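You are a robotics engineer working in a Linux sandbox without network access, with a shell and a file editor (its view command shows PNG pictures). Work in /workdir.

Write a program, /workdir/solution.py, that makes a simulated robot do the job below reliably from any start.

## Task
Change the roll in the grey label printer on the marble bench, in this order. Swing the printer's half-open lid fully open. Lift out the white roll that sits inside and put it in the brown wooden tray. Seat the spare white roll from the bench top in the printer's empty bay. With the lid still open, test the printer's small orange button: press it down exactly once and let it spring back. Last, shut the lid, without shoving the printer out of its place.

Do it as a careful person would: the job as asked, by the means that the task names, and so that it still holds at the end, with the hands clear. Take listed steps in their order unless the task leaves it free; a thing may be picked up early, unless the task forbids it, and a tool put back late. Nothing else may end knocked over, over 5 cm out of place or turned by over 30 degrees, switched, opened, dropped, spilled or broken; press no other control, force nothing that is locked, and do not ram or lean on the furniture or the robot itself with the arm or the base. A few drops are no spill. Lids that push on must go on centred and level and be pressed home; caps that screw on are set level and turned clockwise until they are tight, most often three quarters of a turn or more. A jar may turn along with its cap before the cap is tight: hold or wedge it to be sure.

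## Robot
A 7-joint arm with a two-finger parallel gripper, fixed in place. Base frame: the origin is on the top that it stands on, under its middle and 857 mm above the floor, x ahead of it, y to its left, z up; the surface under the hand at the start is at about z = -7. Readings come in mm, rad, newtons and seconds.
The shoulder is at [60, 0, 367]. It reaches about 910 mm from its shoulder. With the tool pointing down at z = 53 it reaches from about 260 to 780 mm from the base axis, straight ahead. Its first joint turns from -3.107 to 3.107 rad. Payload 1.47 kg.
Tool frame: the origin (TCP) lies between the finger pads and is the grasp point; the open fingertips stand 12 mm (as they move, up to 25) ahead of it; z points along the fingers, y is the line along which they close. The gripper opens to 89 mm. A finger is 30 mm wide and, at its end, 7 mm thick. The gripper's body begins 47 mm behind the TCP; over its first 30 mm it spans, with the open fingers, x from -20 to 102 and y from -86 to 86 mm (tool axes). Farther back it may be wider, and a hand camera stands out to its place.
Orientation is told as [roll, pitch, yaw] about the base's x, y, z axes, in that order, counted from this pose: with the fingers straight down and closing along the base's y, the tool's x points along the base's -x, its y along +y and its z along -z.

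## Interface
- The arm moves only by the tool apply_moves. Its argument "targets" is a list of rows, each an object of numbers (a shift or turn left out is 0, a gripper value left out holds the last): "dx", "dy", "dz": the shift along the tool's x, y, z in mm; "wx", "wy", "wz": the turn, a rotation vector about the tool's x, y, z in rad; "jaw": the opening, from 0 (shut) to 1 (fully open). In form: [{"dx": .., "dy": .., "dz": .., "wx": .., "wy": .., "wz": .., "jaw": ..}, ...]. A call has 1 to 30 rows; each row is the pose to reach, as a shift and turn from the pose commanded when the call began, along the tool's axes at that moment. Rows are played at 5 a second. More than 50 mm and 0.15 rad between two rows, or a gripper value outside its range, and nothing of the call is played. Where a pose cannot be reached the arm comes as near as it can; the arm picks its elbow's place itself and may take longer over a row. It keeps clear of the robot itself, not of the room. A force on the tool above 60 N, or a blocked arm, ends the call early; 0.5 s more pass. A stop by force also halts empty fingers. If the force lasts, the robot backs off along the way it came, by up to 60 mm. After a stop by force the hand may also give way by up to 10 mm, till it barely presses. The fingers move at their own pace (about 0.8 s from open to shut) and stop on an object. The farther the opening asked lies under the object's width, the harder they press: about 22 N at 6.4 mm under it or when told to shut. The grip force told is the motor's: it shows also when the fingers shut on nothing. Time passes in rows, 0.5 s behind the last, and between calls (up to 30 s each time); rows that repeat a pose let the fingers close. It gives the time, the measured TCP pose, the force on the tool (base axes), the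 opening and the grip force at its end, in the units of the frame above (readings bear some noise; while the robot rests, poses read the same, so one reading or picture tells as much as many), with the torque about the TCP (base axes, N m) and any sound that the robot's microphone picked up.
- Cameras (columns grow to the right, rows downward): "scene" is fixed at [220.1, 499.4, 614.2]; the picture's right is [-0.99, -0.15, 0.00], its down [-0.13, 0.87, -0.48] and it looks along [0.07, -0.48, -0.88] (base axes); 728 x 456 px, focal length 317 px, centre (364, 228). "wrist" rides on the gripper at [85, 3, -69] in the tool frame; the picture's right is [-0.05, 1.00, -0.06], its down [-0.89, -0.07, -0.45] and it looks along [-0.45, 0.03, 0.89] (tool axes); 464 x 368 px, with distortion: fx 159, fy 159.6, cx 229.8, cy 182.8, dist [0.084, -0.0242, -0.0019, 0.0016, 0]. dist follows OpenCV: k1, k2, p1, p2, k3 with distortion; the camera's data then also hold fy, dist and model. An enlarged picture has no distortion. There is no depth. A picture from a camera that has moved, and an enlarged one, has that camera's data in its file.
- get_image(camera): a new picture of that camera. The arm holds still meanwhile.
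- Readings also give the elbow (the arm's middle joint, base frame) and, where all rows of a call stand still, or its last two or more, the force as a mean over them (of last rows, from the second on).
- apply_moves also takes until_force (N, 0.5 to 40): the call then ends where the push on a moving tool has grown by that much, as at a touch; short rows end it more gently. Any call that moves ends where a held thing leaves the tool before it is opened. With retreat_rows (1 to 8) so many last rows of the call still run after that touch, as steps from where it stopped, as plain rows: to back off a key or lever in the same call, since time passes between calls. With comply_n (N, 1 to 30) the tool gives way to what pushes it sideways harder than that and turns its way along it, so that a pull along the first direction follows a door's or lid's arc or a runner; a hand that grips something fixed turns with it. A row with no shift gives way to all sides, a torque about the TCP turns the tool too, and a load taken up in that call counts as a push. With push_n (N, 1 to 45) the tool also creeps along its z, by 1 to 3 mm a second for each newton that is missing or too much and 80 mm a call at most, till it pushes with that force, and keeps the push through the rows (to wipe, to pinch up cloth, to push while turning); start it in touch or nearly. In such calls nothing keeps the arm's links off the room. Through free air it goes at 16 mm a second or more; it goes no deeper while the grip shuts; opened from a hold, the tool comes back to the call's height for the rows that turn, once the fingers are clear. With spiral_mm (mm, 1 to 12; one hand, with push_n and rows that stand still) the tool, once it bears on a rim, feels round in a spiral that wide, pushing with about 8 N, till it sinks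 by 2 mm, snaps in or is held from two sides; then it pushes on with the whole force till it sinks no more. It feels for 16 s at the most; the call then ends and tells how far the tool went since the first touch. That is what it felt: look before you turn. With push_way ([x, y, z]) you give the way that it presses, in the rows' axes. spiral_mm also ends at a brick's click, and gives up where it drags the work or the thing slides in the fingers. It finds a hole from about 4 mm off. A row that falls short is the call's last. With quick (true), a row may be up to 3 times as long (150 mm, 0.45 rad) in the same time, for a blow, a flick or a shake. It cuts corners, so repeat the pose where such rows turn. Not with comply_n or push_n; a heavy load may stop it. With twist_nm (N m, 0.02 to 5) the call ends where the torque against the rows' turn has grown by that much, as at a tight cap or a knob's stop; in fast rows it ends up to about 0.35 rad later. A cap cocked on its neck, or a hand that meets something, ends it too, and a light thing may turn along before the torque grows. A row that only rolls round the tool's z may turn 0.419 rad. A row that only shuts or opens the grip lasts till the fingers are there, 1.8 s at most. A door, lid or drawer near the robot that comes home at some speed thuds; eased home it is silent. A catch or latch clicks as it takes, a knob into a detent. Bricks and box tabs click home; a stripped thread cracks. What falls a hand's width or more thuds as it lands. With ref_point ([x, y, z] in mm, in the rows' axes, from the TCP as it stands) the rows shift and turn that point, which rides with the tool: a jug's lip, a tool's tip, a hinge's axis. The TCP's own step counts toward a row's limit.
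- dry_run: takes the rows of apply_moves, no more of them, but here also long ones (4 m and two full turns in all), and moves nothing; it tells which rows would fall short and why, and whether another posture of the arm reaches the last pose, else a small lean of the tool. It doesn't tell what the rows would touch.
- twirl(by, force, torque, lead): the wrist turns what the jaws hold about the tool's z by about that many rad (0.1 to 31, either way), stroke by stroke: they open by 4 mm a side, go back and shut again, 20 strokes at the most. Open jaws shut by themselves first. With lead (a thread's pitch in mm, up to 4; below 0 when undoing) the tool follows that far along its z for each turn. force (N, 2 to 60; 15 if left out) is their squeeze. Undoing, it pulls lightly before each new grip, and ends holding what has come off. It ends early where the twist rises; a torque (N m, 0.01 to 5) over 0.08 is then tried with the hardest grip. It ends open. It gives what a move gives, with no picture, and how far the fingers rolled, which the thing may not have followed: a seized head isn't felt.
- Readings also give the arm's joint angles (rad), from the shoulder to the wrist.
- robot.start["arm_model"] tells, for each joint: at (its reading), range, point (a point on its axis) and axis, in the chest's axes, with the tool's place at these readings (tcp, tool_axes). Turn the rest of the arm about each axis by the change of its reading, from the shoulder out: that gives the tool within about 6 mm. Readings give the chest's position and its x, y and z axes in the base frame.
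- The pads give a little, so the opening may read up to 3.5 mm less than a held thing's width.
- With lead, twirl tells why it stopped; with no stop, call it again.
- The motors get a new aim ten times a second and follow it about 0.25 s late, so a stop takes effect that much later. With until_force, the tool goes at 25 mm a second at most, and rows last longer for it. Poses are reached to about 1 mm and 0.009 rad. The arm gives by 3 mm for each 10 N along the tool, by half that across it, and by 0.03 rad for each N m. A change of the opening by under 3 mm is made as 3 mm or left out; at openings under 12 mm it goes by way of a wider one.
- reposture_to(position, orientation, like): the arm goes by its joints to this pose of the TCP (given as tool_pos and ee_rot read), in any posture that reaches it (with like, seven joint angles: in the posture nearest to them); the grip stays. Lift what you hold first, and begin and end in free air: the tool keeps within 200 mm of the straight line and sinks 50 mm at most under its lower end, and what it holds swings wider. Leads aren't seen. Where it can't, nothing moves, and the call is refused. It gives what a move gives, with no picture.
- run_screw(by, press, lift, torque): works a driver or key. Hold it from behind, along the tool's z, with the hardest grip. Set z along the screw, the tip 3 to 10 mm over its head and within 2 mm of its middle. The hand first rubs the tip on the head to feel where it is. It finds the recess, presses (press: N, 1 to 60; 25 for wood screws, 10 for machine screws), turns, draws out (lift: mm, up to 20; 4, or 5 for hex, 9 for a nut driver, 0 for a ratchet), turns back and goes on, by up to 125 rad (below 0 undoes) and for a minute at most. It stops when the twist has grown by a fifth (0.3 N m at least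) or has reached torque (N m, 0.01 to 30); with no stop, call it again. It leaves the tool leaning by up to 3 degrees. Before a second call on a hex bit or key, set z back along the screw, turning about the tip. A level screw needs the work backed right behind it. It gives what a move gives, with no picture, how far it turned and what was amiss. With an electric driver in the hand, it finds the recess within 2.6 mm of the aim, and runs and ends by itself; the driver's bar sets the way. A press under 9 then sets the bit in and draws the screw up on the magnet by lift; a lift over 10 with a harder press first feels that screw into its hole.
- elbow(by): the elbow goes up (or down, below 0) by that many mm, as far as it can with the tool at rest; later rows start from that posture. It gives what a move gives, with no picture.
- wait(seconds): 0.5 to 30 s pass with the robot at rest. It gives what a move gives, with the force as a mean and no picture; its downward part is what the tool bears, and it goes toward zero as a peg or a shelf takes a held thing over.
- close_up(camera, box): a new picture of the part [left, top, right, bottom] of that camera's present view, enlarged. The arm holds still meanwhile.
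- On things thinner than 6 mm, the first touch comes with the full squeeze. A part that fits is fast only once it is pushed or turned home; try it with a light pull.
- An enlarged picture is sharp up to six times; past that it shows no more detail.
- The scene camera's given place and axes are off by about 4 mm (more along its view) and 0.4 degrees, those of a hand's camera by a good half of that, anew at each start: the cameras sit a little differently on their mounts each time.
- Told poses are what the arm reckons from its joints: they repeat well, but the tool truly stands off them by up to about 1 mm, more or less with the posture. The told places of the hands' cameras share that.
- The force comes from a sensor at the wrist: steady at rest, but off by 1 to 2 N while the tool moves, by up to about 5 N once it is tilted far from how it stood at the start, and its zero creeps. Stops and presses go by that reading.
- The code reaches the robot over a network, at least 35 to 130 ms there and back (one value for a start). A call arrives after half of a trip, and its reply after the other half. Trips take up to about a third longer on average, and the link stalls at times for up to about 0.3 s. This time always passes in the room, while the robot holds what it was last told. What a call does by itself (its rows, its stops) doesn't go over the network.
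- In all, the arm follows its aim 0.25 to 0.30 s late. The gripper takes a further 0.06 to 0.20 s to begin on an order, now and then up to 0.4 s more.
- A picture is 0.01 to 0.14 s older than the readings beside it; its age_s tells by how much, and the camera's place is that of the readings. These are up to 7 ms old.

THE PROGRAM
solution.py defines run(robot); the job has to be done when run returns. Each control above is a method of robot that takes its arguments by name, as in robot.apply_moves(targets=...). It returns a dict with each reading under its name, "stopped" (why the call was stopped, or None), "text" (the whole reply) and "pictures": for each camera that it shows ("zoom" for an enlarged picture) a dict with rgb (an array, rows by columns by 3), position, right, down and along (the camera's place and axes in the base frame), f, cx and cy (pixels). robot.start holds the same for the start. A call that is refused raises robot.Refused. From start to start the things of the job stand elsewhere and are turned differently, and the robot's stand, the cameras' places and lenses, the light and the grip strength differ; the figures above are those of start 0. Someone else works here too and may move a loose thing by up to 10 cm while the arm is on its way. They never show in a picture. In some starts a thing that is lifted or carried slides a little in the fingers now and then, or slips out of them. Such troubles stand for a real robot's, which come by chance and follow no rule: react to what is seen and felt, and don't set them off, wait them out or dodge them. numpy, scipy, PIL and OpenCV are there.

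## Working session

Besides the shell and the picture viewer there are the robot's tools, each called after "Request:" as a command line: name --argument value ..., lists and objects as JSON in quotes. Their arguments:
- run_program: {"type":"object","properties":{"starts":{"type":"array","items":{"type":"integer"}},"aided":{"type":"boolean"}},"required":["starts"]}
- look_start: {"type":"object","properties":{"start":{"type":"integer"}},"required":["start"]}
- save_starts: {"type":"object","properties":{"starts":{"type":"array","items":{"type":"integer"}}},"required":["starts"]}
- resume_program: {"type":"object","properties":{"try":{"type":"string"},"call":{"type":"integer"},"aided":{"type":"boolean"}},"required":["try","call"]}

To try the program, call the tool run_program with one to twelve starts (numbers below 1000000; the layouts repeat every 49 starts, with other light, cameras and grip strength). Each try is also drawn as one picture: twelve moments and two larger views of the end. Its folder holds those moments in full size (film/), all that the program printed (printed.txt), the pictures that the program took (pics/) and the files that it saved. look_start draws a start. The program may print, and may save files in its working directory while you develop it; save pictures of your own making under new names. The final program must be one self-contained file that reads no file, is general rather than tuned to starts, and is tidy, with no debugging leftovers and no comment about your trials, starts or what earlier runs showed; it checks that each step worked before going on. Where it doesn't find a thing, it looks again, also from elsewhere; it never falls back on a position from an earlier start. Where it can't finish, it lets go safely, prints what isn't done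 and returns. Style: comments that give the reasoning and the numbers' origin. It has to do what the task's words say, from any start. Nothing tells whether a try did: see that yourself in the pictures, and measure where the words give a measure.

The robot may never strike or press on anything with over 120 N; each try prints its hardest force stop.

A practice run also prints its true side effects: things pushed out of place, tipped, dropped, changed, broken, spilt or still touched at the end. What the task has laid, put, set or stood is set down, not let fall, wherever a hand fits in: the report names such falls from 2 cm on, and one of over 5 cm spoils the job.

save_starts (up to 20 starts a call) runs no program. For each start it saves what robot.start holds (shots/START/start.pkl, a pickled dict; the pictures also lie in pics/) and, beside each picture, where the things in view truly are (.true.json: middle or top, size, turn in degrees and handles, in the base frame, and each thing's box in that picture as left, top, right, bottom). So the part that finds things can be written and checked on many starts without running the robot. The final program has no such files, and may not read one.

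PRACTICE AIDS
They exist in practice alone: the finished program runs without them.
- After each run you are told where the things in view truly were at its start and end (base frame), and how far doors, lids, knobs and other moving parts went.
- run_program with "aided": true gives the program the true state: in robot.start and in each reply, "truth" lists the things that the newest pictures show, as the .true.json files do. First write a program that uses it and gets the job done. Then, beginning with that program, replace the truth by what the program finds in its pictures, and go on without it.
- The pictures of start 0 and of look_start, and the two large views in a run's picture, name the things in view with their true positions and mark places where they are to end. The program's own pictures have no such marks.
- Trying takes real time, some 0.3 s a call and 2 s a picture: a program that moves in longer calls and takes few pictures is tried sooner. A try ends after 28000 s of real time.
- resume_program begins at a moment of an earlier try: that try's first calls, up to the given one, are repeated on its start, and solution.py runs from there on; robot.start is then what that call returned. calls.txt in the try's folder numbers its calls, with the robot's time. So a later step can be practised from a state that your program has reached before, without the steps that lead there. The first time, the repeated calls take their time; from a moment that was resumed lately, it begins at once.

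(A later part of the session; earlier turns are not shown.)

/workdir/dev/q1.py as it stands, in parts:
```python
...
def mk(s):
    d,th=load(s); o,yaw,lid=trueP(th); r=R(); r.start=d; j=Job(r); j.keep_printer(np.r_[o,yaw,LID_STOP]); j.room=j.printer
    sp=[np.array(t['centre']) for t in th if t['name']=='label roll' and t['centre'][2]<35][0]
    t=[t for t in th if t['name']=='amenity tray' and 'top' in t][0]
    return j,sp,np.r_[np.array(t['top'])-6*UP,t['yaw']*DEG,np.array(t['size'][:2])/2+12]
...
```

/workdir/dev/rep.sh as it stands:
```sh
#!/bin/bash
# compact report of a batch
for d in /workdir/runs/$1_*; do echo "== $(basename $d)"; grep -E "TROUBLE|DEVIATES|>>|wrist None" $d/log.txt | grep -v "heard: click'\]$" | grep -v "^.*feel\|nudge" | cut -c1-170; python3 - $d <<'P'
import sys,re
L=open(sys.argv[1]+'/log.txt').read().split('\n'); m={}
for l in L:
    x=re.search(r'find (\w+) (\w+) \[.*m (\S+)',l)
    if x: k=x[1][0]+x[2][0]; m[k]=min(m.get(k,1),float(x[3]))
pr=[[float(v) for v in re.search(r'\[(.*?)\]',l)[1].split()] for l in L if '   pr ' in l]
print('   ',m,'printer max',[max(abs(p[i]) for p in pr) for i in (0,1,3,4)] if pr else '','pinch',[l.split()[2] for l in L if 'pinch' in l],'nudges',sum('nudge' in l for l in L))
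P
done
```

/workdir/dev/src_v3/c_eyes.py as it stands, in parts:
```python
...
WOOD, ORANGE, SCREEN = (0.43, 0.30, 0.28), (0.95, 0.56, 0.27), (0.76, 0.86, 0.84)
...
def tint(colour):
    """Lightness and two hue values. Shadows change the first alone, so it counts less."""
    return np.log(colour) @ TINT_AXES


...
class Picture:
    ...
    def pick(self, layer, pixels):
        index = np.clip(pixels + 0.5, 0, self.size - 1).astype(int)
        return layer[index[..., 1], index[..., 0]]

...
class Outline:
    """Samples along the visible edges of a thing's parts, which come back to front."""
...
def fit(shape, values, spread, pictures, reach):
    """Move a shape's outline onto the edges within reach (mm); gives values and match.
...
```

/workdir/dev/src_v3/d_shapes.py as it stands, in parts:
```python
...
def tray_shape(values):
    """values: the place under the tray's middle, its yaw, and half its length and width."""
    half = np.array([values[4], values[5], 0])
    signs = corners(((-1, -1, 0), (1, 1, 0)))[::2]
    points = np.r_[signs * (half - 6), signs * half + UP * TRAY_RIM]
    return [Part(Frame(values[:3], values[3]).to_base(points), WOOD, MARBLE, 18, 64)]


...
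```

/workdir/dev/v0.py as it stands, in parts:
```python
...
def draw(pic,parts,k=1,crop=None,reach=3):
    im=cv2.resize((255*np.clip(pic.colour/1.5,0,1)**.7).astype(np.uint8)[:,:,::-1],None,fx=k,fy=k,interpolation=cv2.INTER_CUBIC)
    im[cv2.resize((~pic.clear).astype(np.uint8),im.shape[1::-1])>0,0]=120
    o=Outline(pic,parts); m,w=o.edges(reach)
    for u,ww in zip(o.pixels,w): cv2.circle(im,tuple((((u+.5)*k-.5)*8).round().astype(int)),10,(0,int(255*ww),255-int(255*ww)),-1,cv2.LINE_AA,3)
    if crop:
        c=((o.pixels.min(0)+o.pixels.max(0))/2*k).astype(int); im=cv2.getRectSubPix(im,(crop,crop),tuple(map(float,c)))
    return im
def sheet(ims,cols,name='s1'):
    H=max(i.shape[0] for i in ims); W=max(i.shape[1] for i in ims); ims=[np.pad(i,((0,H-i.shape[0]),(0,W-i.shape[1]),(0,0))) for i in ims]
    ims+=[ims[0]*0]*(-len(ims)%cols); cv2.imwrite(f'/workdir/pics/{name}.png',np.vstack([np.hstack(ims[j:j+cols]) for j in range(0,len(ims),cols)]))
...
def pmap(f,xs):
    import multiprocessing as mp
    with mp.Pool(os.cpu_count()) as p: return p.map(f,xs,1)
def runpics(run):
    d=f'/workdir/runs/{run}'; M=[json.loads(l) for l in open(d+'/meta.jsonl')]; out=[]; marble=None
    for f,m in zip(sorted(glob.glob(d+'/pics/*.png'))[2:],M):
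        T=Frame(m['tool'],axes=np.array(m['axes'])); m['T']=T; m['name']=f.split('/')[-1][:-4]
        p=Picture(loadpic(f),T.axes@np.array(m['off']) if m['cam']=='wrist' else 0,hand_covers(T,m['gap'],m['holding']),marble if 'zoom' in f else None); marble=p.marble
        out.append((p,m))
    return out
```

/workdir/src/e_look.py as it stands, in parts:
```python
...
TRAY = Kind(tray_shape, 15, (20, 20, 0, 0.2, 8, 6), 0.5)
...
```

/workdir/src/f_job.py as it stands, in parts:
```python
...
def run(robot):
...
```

Request:
run_program --starts '[20,21,23,24,25,26,28,29]' --aided true

```text
start 20: the program ran to its end; ended at 220 s after 185 calls; force stops 0; side effects: none; picture: runs/023_start20/film.png
truly, at the start (base frame, mm): label printer lid middle [613.0, 72.0, 139.0], turned to 39.8 degrees (shut 0.0, open 105.0); label roll middle [602.0, 84.0, 47.0], turned -137.0 degrees; amenity tray top [418.0, 368.0, 2.0], turned 173.0 degrees; label roll middle [344.0, 112.0, 21.0], turned 67.0 degrees; print button middle [522.0, 117.0, 71.0], slid to -0.0 (shut 0.0, open 3.0); toothpaste tube middle [560.0, -130.0, 532.0], turned -157.0 degrees; toothpaste tube middle [460.0, -225.0, 532.0], turned -125.0 degrees; toothpaste tube middle [605.0, -174.0, 532.0], turned -149.0 degrees; hand cream tube middle [407.0, -270.0, 532.0], turned -141.0 degrees; toothpaste tube middle [503.0, -267.0, 532.0], turned -136.0 degrees; hand cream tube middle [450.0, -314.0, 532.0], turned -120.0 degrees; hand cream tube middle [399.0, -361.0, 532.0], turned -152.0 degrees; mini shampoo bottle middle [364.0, -104.0, 38.0], turned -136.0 degrees; hand cream tube middle [306.0, -363.0, 532.0], turned -153.0 degrees; mini lotion bottle middle [824.0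, 120.0, 518.0], turned -162.0 degrees; wrapped jasmine soap middle [325.0, -22.0, 4.0], turned 97.0 degrees
truly, at the end (base frame, mm): label printer lid middle [599.0, 85.0, 104.0], turned to -0.0 degrees (shut 0.0, open 105.0); label roll middle [418.0, 368.0, 27.0], turned -103.0 degrees; print button middle [521.0, 118.0, 71.0], slid to -0.0 (shut 0.0, open 3.0); label printer middle [573.0, 114.0, 46.0], turned -138.0 degrees; amenity tray middle [418.0, 368.0, 9.0], turned 173.0 degrees; wrapped jasmine soap middle [325.0, -22.0, 4.0], turned 97.0 degrees; label printer cord middle [717.0, -17.0, 43.0]; mini shampoo bottle middle [364.0, -104.0, 38.0], turned -136.0 degrees; toothbrush charger middle [818.0, 136.0, 26.0], turned -137.0 degrees; label printer plug middle [777.0, -92.0, 166.0], turned -137.0 degrees; spares drawer middle [300.0, 250.0, -184.0], slid to 0.0 (shut 0.0, open 336.0); steriliser box start button middle [859.0, 322.0, 30.0], slid to -0.0 (shut 0.0, open 3.0); toothbrush charger plug middle [895.0, 16.0, 166.0], turned -137.0 degrees
truly, parts that move: label printer lid turns from 0 (shut) to 105 (open) degrees: 39.8 at the start, -0 to 105 on the way, -0 at the end; print button slides from 0 (shut) to 3 (open) mm: -0 at the start, -0 to 3 on the way, -0 at the end; spares drawer slides from 0 (shut) to 336 (open) mm: 0 at the start, 0 to 0 on the way, 0 at the end; steriliser box start button slides from 0 (shut) to 3 (open) mm: -0 at the start, -0 to -0 on the way, -0 at the end; battery drawer slides from 0 (shut) to 336 (open) mm: 0 at the start, 0 to 0 on the way, 0 at the end; battery charger contact cover turns from 0 (shut) to 105 (open) degrees: -0 at the start, -0 to -0 on the way, -0 at the end; steriliser box lid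 turns from 0 (shut) to 105 (open) degrees: -0 at the start, -0 to -0 on the way, -0 at the end
The roll is changed, the button tested and the lid shut.

start 21: the program ran to its end; ended at 223 s after 193 calls; force stops 0; side effects: none; picture: runs/023_start21/film.png
truly, at the start (base frame, mm): label printer lid middle [584.0, 157.0, 149.0], turned to 49.7 degrees (shut 0.0, open 105.0); label roll middle [565.0, 171.0, 50.0], turned -129.0 degrees; amenity tray top [439.0, 522.0, 5.0], turned -136.0 degrees; label roll middle [368.0, 99.0, 24.0], turned 89.0 degrees; print button middle [482.0, 192.0, 74.0], slid to -0.0 (shut 0.0, open 3.0)
truly, at the end (base frame, mm): label printer lid middle [565.0, 172.0, 108.0], turned to -0.0 degrees (shut 0.0, open 105.0); label roll middle [432.0, 523.0, 30.0], turned -96.0 degrees; print button middle [483.0, 192.0, 74.0], slid to -0.0 (shut 0.0, open 3.0); label printer middle [535.0, 196.0, 49.0], turned -129.0 degrees; amenity tray middle [439.0, 522.0, 11.0], turned -136.0 degrees; label printer cord middle [696.0, 90.0, 46.0]; wrapped jasmine soap middle [302.0, -17.0, 8.0], turned 62.0 degrees; toothbrush charger middle [771.0, 257.0, 30.0], turned -129.0 degrees; mini shampoo bottle middle [344.0, -95.0, 42.0], turned -147.0 degrees; steriliser box start button middle [782.0, 446.0, 34.0], slid to -0.0 (shut 0.0, open 3.0); toothbrush charger plug middle [865.0, 150.0, 169.0], turned -129.0 degrees
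truly, parts that move: label printer lid turns from 0 (shut) to 105 (open) degrees: 49.7 at the start, -0 to 105 on the way, -0 at the end; print button slides from 0 (shut) to 3 (open) mm: -0 at the start, -0 to 3 on the way, -0 at the end; spares drawer slides from 0 (shut) to 336 (open) mm: 0 at the start, 0 to 0 on the way, 0 at the end; steriliser box start button slides from 0 (shut) to 3 (open) mm: -0 at the start, -0 to -0 on the way, -0 at the end; battery drawer slides from 0 (shut) to 336 (open) mm: 0 at the start, 0 to 0 on the way, 0 at the end; battery charger contact cover turns from 0 (shut) to 105 (open) degrees: -0 at the start, -0 to -0 on the way, -0 at the end; battery tester test button slides from 0 (shut) to 3 (open) mm: -0 at the start, -0 to -0 on the way, -0 at the end; steriliser box lid turns from 0 (shut) to 105 (open) degrees: -0 at the start, -0 to -0 on the way, -0 at the end
The roll is changed, the button tested and the lid shut.

start 23: the program ran to its end; ended at 240 s after 202 calls; force stops 0; side effects: none; picture: runs/023_start23/film.png
truly, at the start (base frame, mm): label printer lid middle [607.0, 128.0, 141.0], turned to 49.3 degrees (shut 0.0, open 105.0); label roll middle [589.0, 143.0, 42.0], turned -131.0 degrees; amenity tray top [543.0, 609.0, -2.0], turned -102.0 degrees; label roll middle [331.0, 517.0, 16.0], turned -179.0 degrees; print button middle [506.0, 168.0, 66.0], slid to -0.0 (shut 0.0, open 3.0); toothpaste tube middle [569.0, -73.0, 526.0], turned -151.0 degrees; hand cream tube middle [432.0, -228.0, 526.0], turned -135.0 degrees; wrapped jasmine soap middle [274.0, 48.0, 0.0], turned -74.0 degrees; label printer middle [559.0, 170.0, 41.0], turned -131.0 degrees; mini shampoo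 bottle middle [319.0, -91.0, 33.0], turned -143.0 degrees
truly, at the end (base frame, mm): label printer lid middle [590.0, 145.0, 99.0], turned to -0.0 degrees (shut 0.0, open 105.0); label roll middle [543.0, 609.0, 23.0], turned -51.0 degrees; print button middle [508.0, 170.0, 66.0], slid to -0.0 (shut 0.0, open 3.0); label printer middle [561.0, 171.0, 41.0], turned -132.0 degrees; wrapped jasmine soap middle [274.0, 48.0, 0.0], turned -74.0 degrees; label printer cord middle [716.0, 55.0, 38.0]; toothbrush charger middle [799.0, 218.0, 22.0], turned -131.0 degrees; mini shampoo bottle middle [319.0, -91.0, 33.0], turned -143.0 degrees; label printer plug middle [781.0, -13.0, 161.0], turned -131.0 degrees; amenity tray middle [543.0, 609.0, 4.0], turned -102.0 degrees; spares drawer middle [271.0, 277.0, -188.0], slid to 0.0 (shut 0.0, open 336.0); steriliser box start button middle [820.0, 407.0, 26.0], slid to -0.0 (shut 0.0, open 3.0); toothbrush charger plug middle [887.0, 107.0, 161.0], turned -131.0 degrees
truly, parts that move: label printer lid turns from 0 (shut) to 105 (open) degrees: 49.3 at the start, -0 to 105 on the way, -0 at the end; print button slides from 0 (shut) to 3 (open) mm: -0 at the start, -0 to 3 on the way, -0 at the end; spares drawer slides from 0 (shut) to 336 (open) mm: 0 at the start, 0 to 0 on the way, 0 at the end; steriliser box start button slides from 0 (shut) to 3 (open) mm: -0 at the start, -0 to -0 on the way, -0 at the end; steriliser box lid turns from 0 (shut) to 105 (open) degrees: -0 at the start, -0 to -0 on the way, -0 at the end; battery drawer slides from 0 (shut) to 336 (open) mm: 0 at the start, 0 to 0 on the way, 0 at the end
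The roll is changed, the button tested and the lid shut.

start 24: the program ran to its end; ended at 227 s after 190 calls; force stops 0; side effects: none; picture: runs/023_start24/film.png
truly, at the start (base frame, mm): label printer lid middle [661.0, 66.0, 147.0], turned to 47.6 degrees (shut 0.0, open 105.0); label roll middle [646.0, 82.0, 50.0], turned -137.0 degrees; amenity tray top [659.0, 365.0, 5.0], turned 142.0 degrees; label roll middle [362.0, 107.0, 24.0], turned -171.0 degrees; print button middle [566.0, 115.0, 74.0], slid to -0.0 (shut 0.0, open 3.0)
truly, at the end (base frame, mm): label printer lid middle [646.0, 83.0, 107.0], turned to -0.0 degrees (shut 0.0, open 105.0); label roll middle [660.0, 364.0, 30.0], turned -118.0 degrees; amenity tray top [659.0, 365.0, 5.0], turned 142.0 degrees; print button middle [567.0, 115.0, 74.0], slid to -0.0 (shut 0.0, open 3.0); label printer middle [620.0, 112.0, 49.0], turned -137.0 degrees; amenity tray middle [659.0, 365.0, 11.0], turned 142.0 degrees; wrapped jasmine soap middle [314.0, 6.0, 7.0], turned -153.0 degrees; label printer cord middle [764.0, -17.0, 46.0]; mini shampoo bottle middle [390.0, -110.0, 43.0], turned 158.0 degrees; toothbrush charger middle [862.0, 137.0, 30.0], turned -137.0 degrees; label printer plug middle [823.0, -91.0, 169.0], turned -137.0 degrees; spares drawer middle [342.0, 245.0, -180.0], slid to 0.0 (shut 0.0, open 336.0); steriliser box start button middle [900.0, 323.0, 33.0], slid to -0.0 (shut 0.0, open 3.0); toothbrush charger plug middle [940.0, 18.0, 169.0], turned -137.0 degrees
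truly, parts that move: label printer lid turns from 0 (shut) to 105 (open) degrees: 47.6 at the start, -0 to 105 on the way, -0 at the end; print button slides from 0 (shut) to 3 (open) mm: -0 at the start, -0 to 3 on the way, -0 at the end; spares drawer slides from 0 (shut) to 336 (open) mm: 0 at the start, 0 to 0 on the way, 0 at the end; steriliser box start button slides from 0 (shut) to 3 (open) mm: -0 at the start, -0 to -0 on the way, -0 at the end; steriliser box lid turns from 0 (shut) to 105 (open) degrees: -0 at the start, -0 to -0 on the way, -0 at the end; battery charger contact cover turns from 0 (shut) to 105 (open) degrees: -0 at the start, -0 to -0 on the way, -0 at the end
The roll is changed, the button tested and the lid shut.

start 25: the program ran to its end; ended at 254 s after 215 calls; force stops 0; side effects: none; picture: runs/023_start25/film.png
truly, at the start (base frame, mm): label printer lid middle [526.0, -308.0, 145.0], turned to 47.6 degrees (shut 0.0, open 105.0); label roll middle [525.0, -285.0, 48.0], turned -177.0 degrees; amenity tray top [670.0, 124.0, 3.0], turned -64.0 degrees; label roll middle [491.0, 20.0, 22.0], turned 101.0 degrees; print button middle [485.0, -209.0, 72.0], slid to -0.0 (shut 0.0, open 3.0); toothpaste tube middle [356.0, -423.0, 535.0], turned 164.0 degrees
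truly, at the end (base frame, mm): label printer lid middle [526.0, -288.0, 105.0], turned to -0.0 degrees (shut 0.0, open 105.0); label roll middle [669.0, 131.0, 28.0], turned -139.0 degrees; amenity tray top [670.0, 124.0, 3.0], turned -64.0 degrees; print button middle [487.0, -212.0, 72.0], slid to -0.0 (shut 0.0, open 3.0); label printer middle [524.0, -249.0, 47.0], turned -178.0 degrees; amenity tray middle [670.0, 124.0, 9.0], turned -64.0 degrees; label printer cord middle [550.0, -440.0, 43.0]; wrapped jasmine soap middle [186.0, -130.0, 6.0], turned -143.0 degrees; toothbrush charger middle [725.0, -383.0, 27.0], turned -177.0 degrees; mini shampoo bottle middle [176.0, -281.0, 40.0], turned 140.0 degrees; label printer plug middle [548.0, -533.0, 167.0], turned -177.0 degrees; spares drawer middle [399.0, 35.0, -182.0], slid to 0.0 (shut 0.0, open 336.0); steriliser box start button middle [875.0, -267.0, 31.0], slid to -0.0 (shut 0.0, open 3.0); comb middle [888.0, -199.0, -1.0], turned 176.0 degrees
truly, parts that move: label printer lid turns from 0 (shut) to 105 (open) degrees: 47.6 at the start, -0 to 103 on the way, -0 at the end; print button slides from 0 (shut) to 3 (open) mm: -0 at the start, -0 to 3 on the way, -0 at the end; spares drawer slides from 0 (shut) to 336 (open) mm: 0 at the start, 0 to 0 on the way, 0 at the end; steriliser box start button slides from 0 (shut) to 3 (open) mm: -0 at the start, -0 to -0 on the way, -0 at the end; steriliser box lid turns from 0 (shut) to 105 (open) degrees: -0 at the start, -0 to -0 on the way, -0 at the end; battery drawer slides from 0 (shut) to 336 (open) mm: 0 at the start, 0 to 0 on the way, 0 at the end
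seat_spare: the spare roll is not where it was
The roll is changed, the button tested and the lid shut.

start 26: the program ran to its end; ended at 218 s after 183 calls; force stops 0; side effects: none; picture: runs/023_start26/film.png
truly, at the start (base frame, mm): label printer lid middle [585.0, 202.0, 140.0], turned to 37.2 degrees (shut 0.0, open 105.0); label roll middle [575.0, 211.0, 49.0], turned -130.0 degrees; amenity tray top [363.0, 427.0, 4.0], turned 70.0 degrees; label roll middle [192.0, 290.0, 23.0], turned 81.0 degrees; print button middle [491.0, 234.0, 73.0], slid to -0.0 (shut 0.0, open 3.0); label printer middle [544.0, 237.0, 48.0], turned -130.0 degrees; mini lotion bottle middle [791.0, 275.0, 518.0], turned -154.0 degrees; wrapped jasmine soap middle [299.0, 69.0, 7.0], turned -111.0 degrees; label printer plug middle [771.0, 59.0, 168.0], turned -130.0 degrees; mini shampoo bottle middle [294.0, -68.0, 38.0], turned -101.0 degrees
truly, at the end (base frame, mm): label printer lid middle [573.0, 211.0, 107.0], turned to -0.0 degrees (shut 0.0, open 105.0); label roll middle [360.0, 428.0, 29.0], turned -94.0 degrees; print button middle [491.0, 235.0, 73.0], slid to -0.0 (shut 0.0, open 3.0); label printer middle [544.0, 237.0, 48.0], turned -131.0 degrees; amenity tray middle [363.0, 427.0, 10.0], turned 70.0 degrees; wrapped jasmine soap middle [299.0, 69.0, 7.0], turned -111.0 degrees; label printer cord middle [702.0, 125.0, 45.0]; toothbrush charger middle [783.0, 291.0, 29.0], turned -130.0 degrees; label printer plug middle [771.0, 59.0, 168.0], turned -130.0 degrees; spares drawer middle [254.0, 337.0, -181.0], slid to 0.0 (shut 0.0, open 336.0); steriliser box start button middle [799.0, 480.0, 33.0], slid to -0.0 (shut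 0.0, open 3.0); comb middle [757.0, 540.0, 1.0], turned -134.0 degrees; mini shampoo bottle middle [294.0, -68.0, 38.0], turned -101.0 degrees; toothbrush charger plug middle [874.0, 181.0, 168.0], turned -130.0 degrees
truly, parts that move: label printer lid turns from 0 (shut) to 105 (open) degrees: 37.2 at the start, 0 to 105 on the way, -0 at the end; print button slides from 0 (shut) to 3 (open) mm: -0 at the start, -0 to 3 on the way, -0 at the end; spares drawer slides from 0 (shut) to 336 (open) mm: 0 at the start, 0 to 0 on the way, 0 at the end; steriliser box start button slides from 0 (shut) to 3 (open) mm: -0 at the start, -0 to -0 on the way, -0 at the end
The roll is changed, the button tested and the lid shut.

start 28: the program ran to its end; ended at 246 s after 204 calls; force stops 0; side effects: none; picture: runs/023_start28/film.png
truly, at the start (base frame, mm): label printer lid middle [582.0, 77.0, 143.0], turned to 47.8 degrees (shut 0.0, open 105.0); label roll middle [567.0, 93.0, 45.0], turned -136.0 degrees; amenity tray top [438.0, 446.0, 0.0], turned 145.0 degrees; label roll middle [274.0, 324.0, 19.0], turned 130.0 degrees; print button middle [487.0, 125.0, 69.0], slid to -0.0 (shut 0.0, open 3.0); toothpaste tube middle [528.0, -121.0, 535.0], turned -156.0 degrees; toothpaste tube middle [520.0, -211.0, 535.0], turned -134.0 degrees; toothpaste tube middle [574.0, -165.0, 535.0], turned -148.0 degrees; mini shampoo bottle middle [291.0, -114.0, 38.0], turned 173.0 degrees; label printer plug middle [745.0, -79.0, 164.0], turned -136.0 degrees; label printer middle [539.0, 122.0, 44.0], turned -136.0 degrees; wrapped jasmine soap middle [202.0, -44.0, 3.0], turned -161.0 degrees; rechargeable battery middle [200.0,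 -146.0, 19.0], turned -136.0 degrees; battery charger contact cover middle [321.0, -315.0, 72.0], turned to -0.0 degrees (shut 0.0, open 105.0); battery charger plug middle [398.0, -411.0, 164.0], turned -136.0 degrees; label printer cord middle [685.0, -5.0, 41.0]
truly, at the end (base frame, mm): label printer lid middle [569.0, 96.0, 103.0], turned to -0.0 degrees (shut 0.0, open 105.0); label roll middle [440.0, 446.0, 25.0], turned -100.0 degrees; print button middle [489.0, 125.0, 69.0], slid to -0.0 (shut 0.0, open 3.0); label printer middle [542.0, 124.0, 44.0], turned -135.0 degrees; amenity tray middle [438.0, 446.0, 6.0], turned 145.0 degrees; label printer cord middle [688.0, -3.0, 41.0]; toothbrush charger middle [782.0, 150.0, 25.0], turned -136.0 degrees; mini shampoo bottle middle [291.0, -114.0, 38.0], turned 173.0 degrees; wrapped jasmine soap middle [202.0, -44.0, 3.0], turned -161.0 degrees; label printer plug middle [745.0, -79.0, 164.0], turned -136.0 degrees; spares drawer middle [262.0, 254.0, -185.0], slid to 0.0 (shut 0.0, open 336.0); steriliser box start button middle [819.0, 336.0, 29.0], slid to -0.0 (shut 0.0, open 3.0); toothbrush charger plug middle [861.0, 31.0, 164.0], turned -136.0 degrees
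truly, parts that move: label printer lid turns from 0 (shut) to 105 (open) degrees: 47.8 at the start, -0 to 105 on the way, -0 at the end; print button slides from 0 (shut) to 3 (open) mm: -0 at the start, -0 to 3 on the way, -0 at the end; battery charger contact cover turns from 0 (shut) to 105 (open) degrees: -0 at the start, -0 to -0 on the way, -0 at the end; spares drawer slides from 0 (shut) to 336 (open) mm: 0 at the start, 0 to 0 on the way, 0 at the end; steriliser box start button slides from 0 (shut) to 3 (open) mm: -0 at the start, -0 to -0 on the way, -0 at the end; battery drawer slides from 0 (shut) to 336 (open) mm: 0 at the start, 0 to 0 on the way, 0 at the end; steriliser box lid turns from 0 (shut) to 105 (open) degrees: -0 at the start, -0 to -0 on the way, -0 at the end
The roll is changed, the button tested and the lid shut.

start 29: the program ran to its end; ended at 230 s after 184 calls; force stops 0; side effects: none; picture: runs/023_start29/film.png
truly, at the start (base frame, mm): label printer lid middle [539.0, 113.0, 137.0], turned to 36.6 degrees (shut 0.0, open 105.0); label roll middle [528.0, 122.0, 47.0], turned -132.0 degrees; amenity tray top [356.0, 445.0, 2.0], turned 95.0 degrees; label roll middle [299.0, 48.0, 21.0], turned 165.0 degrees; print button middle [446.0, 147.0, 71.0], slid to -0.0 (shut 0.0, open 3.0); label printer middle [498.0, 148.0, 46.0], turned -132.0 degrees; mini lotion bottle middle [746.0, 181.0, 516.0], turned -156.0 degrees; mini shampoo bottle middle [316.0, -67.0, 36.0], turned -135.0 degrees; hand cream tube middle [370.0, -250.0, 529.0], turned -135.0 degrees; wrapped jasmine soap middle [225.0, 9.0, 4.0], turned -91.0 degrees; label printer plug middle [720.0, -35.0, 166.0], turned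 -132.0 degrees; mini lotion bottle middle [786.0, 222.0, 516.0], turned -131.0 degrees
truly, at the end (base frame, mm): label printer lid middle [527.0, 124.0, 104.0], turned to -0.0 degrees (shut 0.0, open 105.0); label roll middle [350.0, 445.0, 27.0], turned -92.0 degrees; print button middle [445.0, 148.0, 71.0], slid to -0.0 (shut 0.0, open 3.0); label printer middle [498.0, 150.0, 46.0], turned -131.0 degrees; amenity tray middle [356.0, 445.0, 9.0], turned 95.0 degrees; wrapped jasmine soap middle [225.0, 9.0, 4.0], turned -91.0 degrees; mini shampoo bottle middle [316.0, -67.0, 36.0], turned -135.0 degrees; label printer cord middle [654.0, 35.0, 43.0]; toothbrush charger middle [738.0, 196.0, 26.0], turned -132.0 degrees; label printer plug middle [720.0, -35.0, 166.0], turned -132.0 degrees; spares drawer middle [211.0, 256.0, -183.0], slid to 0.0 (shut 0.0, open 336.0); steriliser box start button middle [760.0, 385.0, 30.0], slid to -0.0 (shut 0.0, open 3.0); toothbrush charger plug middle [827.0, 85.0, 166.0], turned -132.0 degrees
truly, parts that move: label printer lid turns from 0 (shut) to 105 (open) degrees: 36.6 at the start, -0 to 105 on the way, -0 at the end; print button slides from 0 (shut) to 3 (open) mm: -0 at the start, -0 to 3 on the way, -0 at the end; spares drawer slides from 0 (shut) to 336 (open) mm: 0 at the start, 0 to 0 on the way, 0 at the end; steriliser box start button slides from 0 (shut) to 3 (open) mm: -0 at the start, -0 to -0 on the way, -0 at the end; steriliser box lid turns from 0 (shut) to 105 (open) degrees: -0 at the start, -0 to -0 on the way, -0 at the end; battery drawer slides from 0 (shut) to 336 (open) mm: 0 at the start, 0 to 0 on the way, 0 at the end; battery charger contact cover turns from 0 (shut) to 105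 (open) degrees: -0 at the start, -0 to -0 on the way, -0 at the end; battery tester test button slides from 0 (shut) to 3 (open) mm: -0 at the start, -0 to -0 on the way, -0 at the end
The roll is changed, the button tested and the lid shut.
```

```bash
cd /workdir; dev/rep.sh 023
```

```text
== 023_start20
    {'ps': 0.93, 'pw': 0.76, 'ss': 0.91, 'ts': 0.95, 'sw': 0.77, 'tw': 0.75} printer max [1.5, 1.5, 0.4, 105.0] pinch ['28.8'] nudges 5
== 023_start21
    {'ps': 0.86, 'pw': 0.75, 'ss': 0.93, 'ts': 0.88, 'sw': 0.93, 'tw': 0.41} printer max [0.8, 1.4, 0.4, 105.0] pinch ['28.8'] nudges 9
== 023_start23
    {'ps': 0.89, 'pw': 0.8, 'ss': 0.86, 'ts': 0.98, 'sw': 0.72, 'tw': 0.71} printer max [2.8, 2.1, 2.0, 105.0] pinch ['29.1'] nudges 14
== 023_start24
    {'ps': 0.92, 'pw': 0.8, 'ss': 0.93, 'ts': 0.74, 'sw': 0.89, 'tw': 0.83} printer max [1.4, 1.5, 0.4, 105.0] pinch ['29.3'] nudges 8
== 023_start25
116.0 find standing_roll wrist None m 0.08 err  2s
116.0 TROUBLE the spare roll is not where it was [-13.2 368.6 103.7] [ 0.5  0.4 -0.3  2.3 -0.8  0.6  2.4]
129.1 find standing_roll wrist None m 0.10 err  2s
    {'ps': 0.86, 'pw': 0.77, 'ss': 0.9, 'ts': 0.58, 'sw': 0.91, 'tw': 0.41} printer max [2.3, 7.0, 0.6, 103.0] pinch ['29.1'] nudges 7
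== 023_start26
    {'ps': 0.94, 'pw': 0.78, 'ss': 0.44, 'ts': 0.92, 'sw': 0.88, 'tw': 0.53} printer max [1.5, 1.4, 1.2, 105.0] pinch ['29.1'] nudges 6
== 023_start28
    {'ps': 0.94, 'pw': 0.79, 'ss': 0.96, 'ts': 0.93, 'sw': 0.91, 'tw': 0.82} printer max [6.4, 2.0, 1.2, 105.0] pinch ['29.1'] nudges 14
== 023_start29
    {'ps': 0.91, 'pw': 0.76, 'ss': 0.89, 'ts': 0.75, 'sw': 0.98, 'tw': 0.45} printer max [1.5, 2.8, 0.8, 105.0] pinch ['29.2'] nudges 6
```

```bash
cd /workdir/dev; grep -E "pr |find printer|STEP|find tray" ../runs/023_start25/log.txt | cut -c1-150; cat > v8.py <<'E'
from q1 import *
np.set_printoptions(precision=2, suppress=True, linewidth=200)
def one(run):
    P=runpics(run); out=[]
    for z,m in P:
        if m['tag']=='tray_shape' and 'zoom' in m['name']:
            tr=mk(int(run.split('start')[1])%49)[2]
            v,x=fit(tray_shape,tr,TRAY.spread,[z],20); im=draw(z,tray_shape(v)); o=Outline(z,tray_shape(v)); t=z.pick(z.tint,o.pixels-o.normals*(6*o.scale)[:,None])[z.pick(z.clear,o.pixels)]
            out.append((x,cv2.resize(im,None,fx=330/max(im.shape),fy=330/max(im.shape),interpolation=cv2.INTER_AREA),run,m['cam'],np.median(t,0),t.std(0)))
    return out
A=sorted(sum(pmap(one,sys.argv[1:]),[]),key=lambda x:x[0]); print(tint(WOOD))
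for a in A[:8]: print('%.2f'%a[0],*a[2:])
for c in ('scene','wrist'): T=np.array([a[4] for a in A if a[3]==c]); print(c,T.mean(0),T.std(0),T.min(0),T.max(0))
sheet([a[1] for a in A[:8]],4)
E
python3 -u v8.py $(cd ../runs; ls -d 02[123]*)
```

```text
  0.0    pr [ 0.   0.   0.   0.  47.6] gap 88.8 [0. 0. 0.]
  8.4 find printer scene [ 534.3 -338.8    2.8    0.1    0.8] m 0.86 err [ 6.4  1.9  5.8  0.3  0.1 47.6] 17s
 20.8 find printer wrist [ 527.6 -341.2   -3.     0.     0.8] m 0.83 err [-0.4 -0.2 -0.  -0.1 -0.  47.6] 3s
 20.8 STEP open_lid [-1.   0.8  0.8]
 30.7    pr [-1.  -0.9  0.   0.  76.5] gap 30.0 [0.8 2.1 1.1]
 41.9    pr [ -0.3  -7.    0.   -0.6 103. ] gap 30.0 [-0.8  0.  -0.3]
 52.8 find printer wrist [ 527.6 -348.1   -3.5    0.     1.8] m 0.87 err [ -0.4  -0.1  -0.5   0.   -1.3 103. ] 3s
 52.8 STEP remove_roll 
 62.9 find tray scene [673.7 118.2  -3.5   2.  131.5  88.5] m 0.58 err [array([ 3.7, -5.8])] 5s
 92.5 find tray wrist [669.6 131.   -3.5   2.1 131.5  88.5] m 0.41 err [array([-0.4,  7. ])] 3s
101.1 STEP seat_spare 
123.0 find printer wrist [ 527.6 -348.1   -3.7    0.     1.8] m 0.86 err [ -0.4  -0.   -0.7   0.1  -1.4 103. ] 3s
123.0 STEP seat_spare 
154.4 find printer wrist [ 527.6 -348.    -3.3    0.     1.8] m 0.86 err [ -0.4  -0.   -0.3   0.   -1.2 103. ] 4s
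166.2 STEP press_button 
172.9 find printer wrist [ 527.7 -348.2   -3.7    0.     1.8] m 0.86 err [ -0.3  -0.2  -0.7   0.1  -1.4 103. ] 3s
191.0 STEP shut_lid 
196.6 find printer wrist [ 527.3 -347.8   -3.7    0.     1.8] m 0.85 err [ -0.7   0.2  -0.7   0.   -1.4 103. ] 3s
207.3    pr [-2.3 -5.9  0.  -0.6 70.1] gap 30.0 [-1.8 -0.5  1.1]
218.2    pr [-0.2 -4.   0.  -0.6 37.4] gap 30.0 [-2.2  2.5  5. ]
227.2 find printer wrist [ 527.4 -345.1   -2.6    0.     0.6] m 0.77 err [-0.6 -0.   0.4 -0.2 -0.3 37.3] 3s
234.2    pr [-0.2 -4.   0.  -0.6  4.2] gap 0.0 [-0.6 -0.4  1.2]
237.0    pr [-0.2 -4.   0.  -0.6  2.6] gap 0.0 [-0.5  0.6  1.6]
242.7    pr [-0.2 -4.   0.  -0.6  1. ] gap 0.0 [-3.1  1.5  7.8]
253.6 find printer wrist [ 527.5 -345.4   -3.6    0.     0. ] m 0.89 err [-0.5 -0.4 -0.6 -0.2  1.  -0. ] 3s
[-1.11  0.86  0.58]
0.48 023_start21 wrist [-0.97  1.03  0.68] [0.46 0.5  0.2 ]
0.56 023_start26 wrist [-1.08  0.38  0.66] [0.33 0.3  0.1 ]
0.58 023_start25 scene [-1.23  1.14  0.52] [0.18 0.43 0.28]
0.59 022_start12 wrist [-1.1   0.34  0.39] [0.35 0.24 0.09]
0.59 023_start29 wrist [-1.34  1.13  0.35] [0.39 0.32 0.1 ]
0.60 021_start2 wrist [-1.15  0.69  0.66] [0.53 0.34 0.17]
0.62 022_start14 scene [-1.37  1.37  0.45] [0.17 0.21 0.08]
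0.66 023_start25 wrist [-1.38  0.92  0.79] [0.27 0.25 0.14]
scene [-1.14  1.06  0.54] [0.13 0.16 0.14] [-1.37  0.72  0.26] [-0.88  1.37  0.75]
wrist [-1.21  0.79  0.58] [0.14 0.2  0.18] [-1.49  0.34  0.21] [-0.96  1.18  0.91]
```

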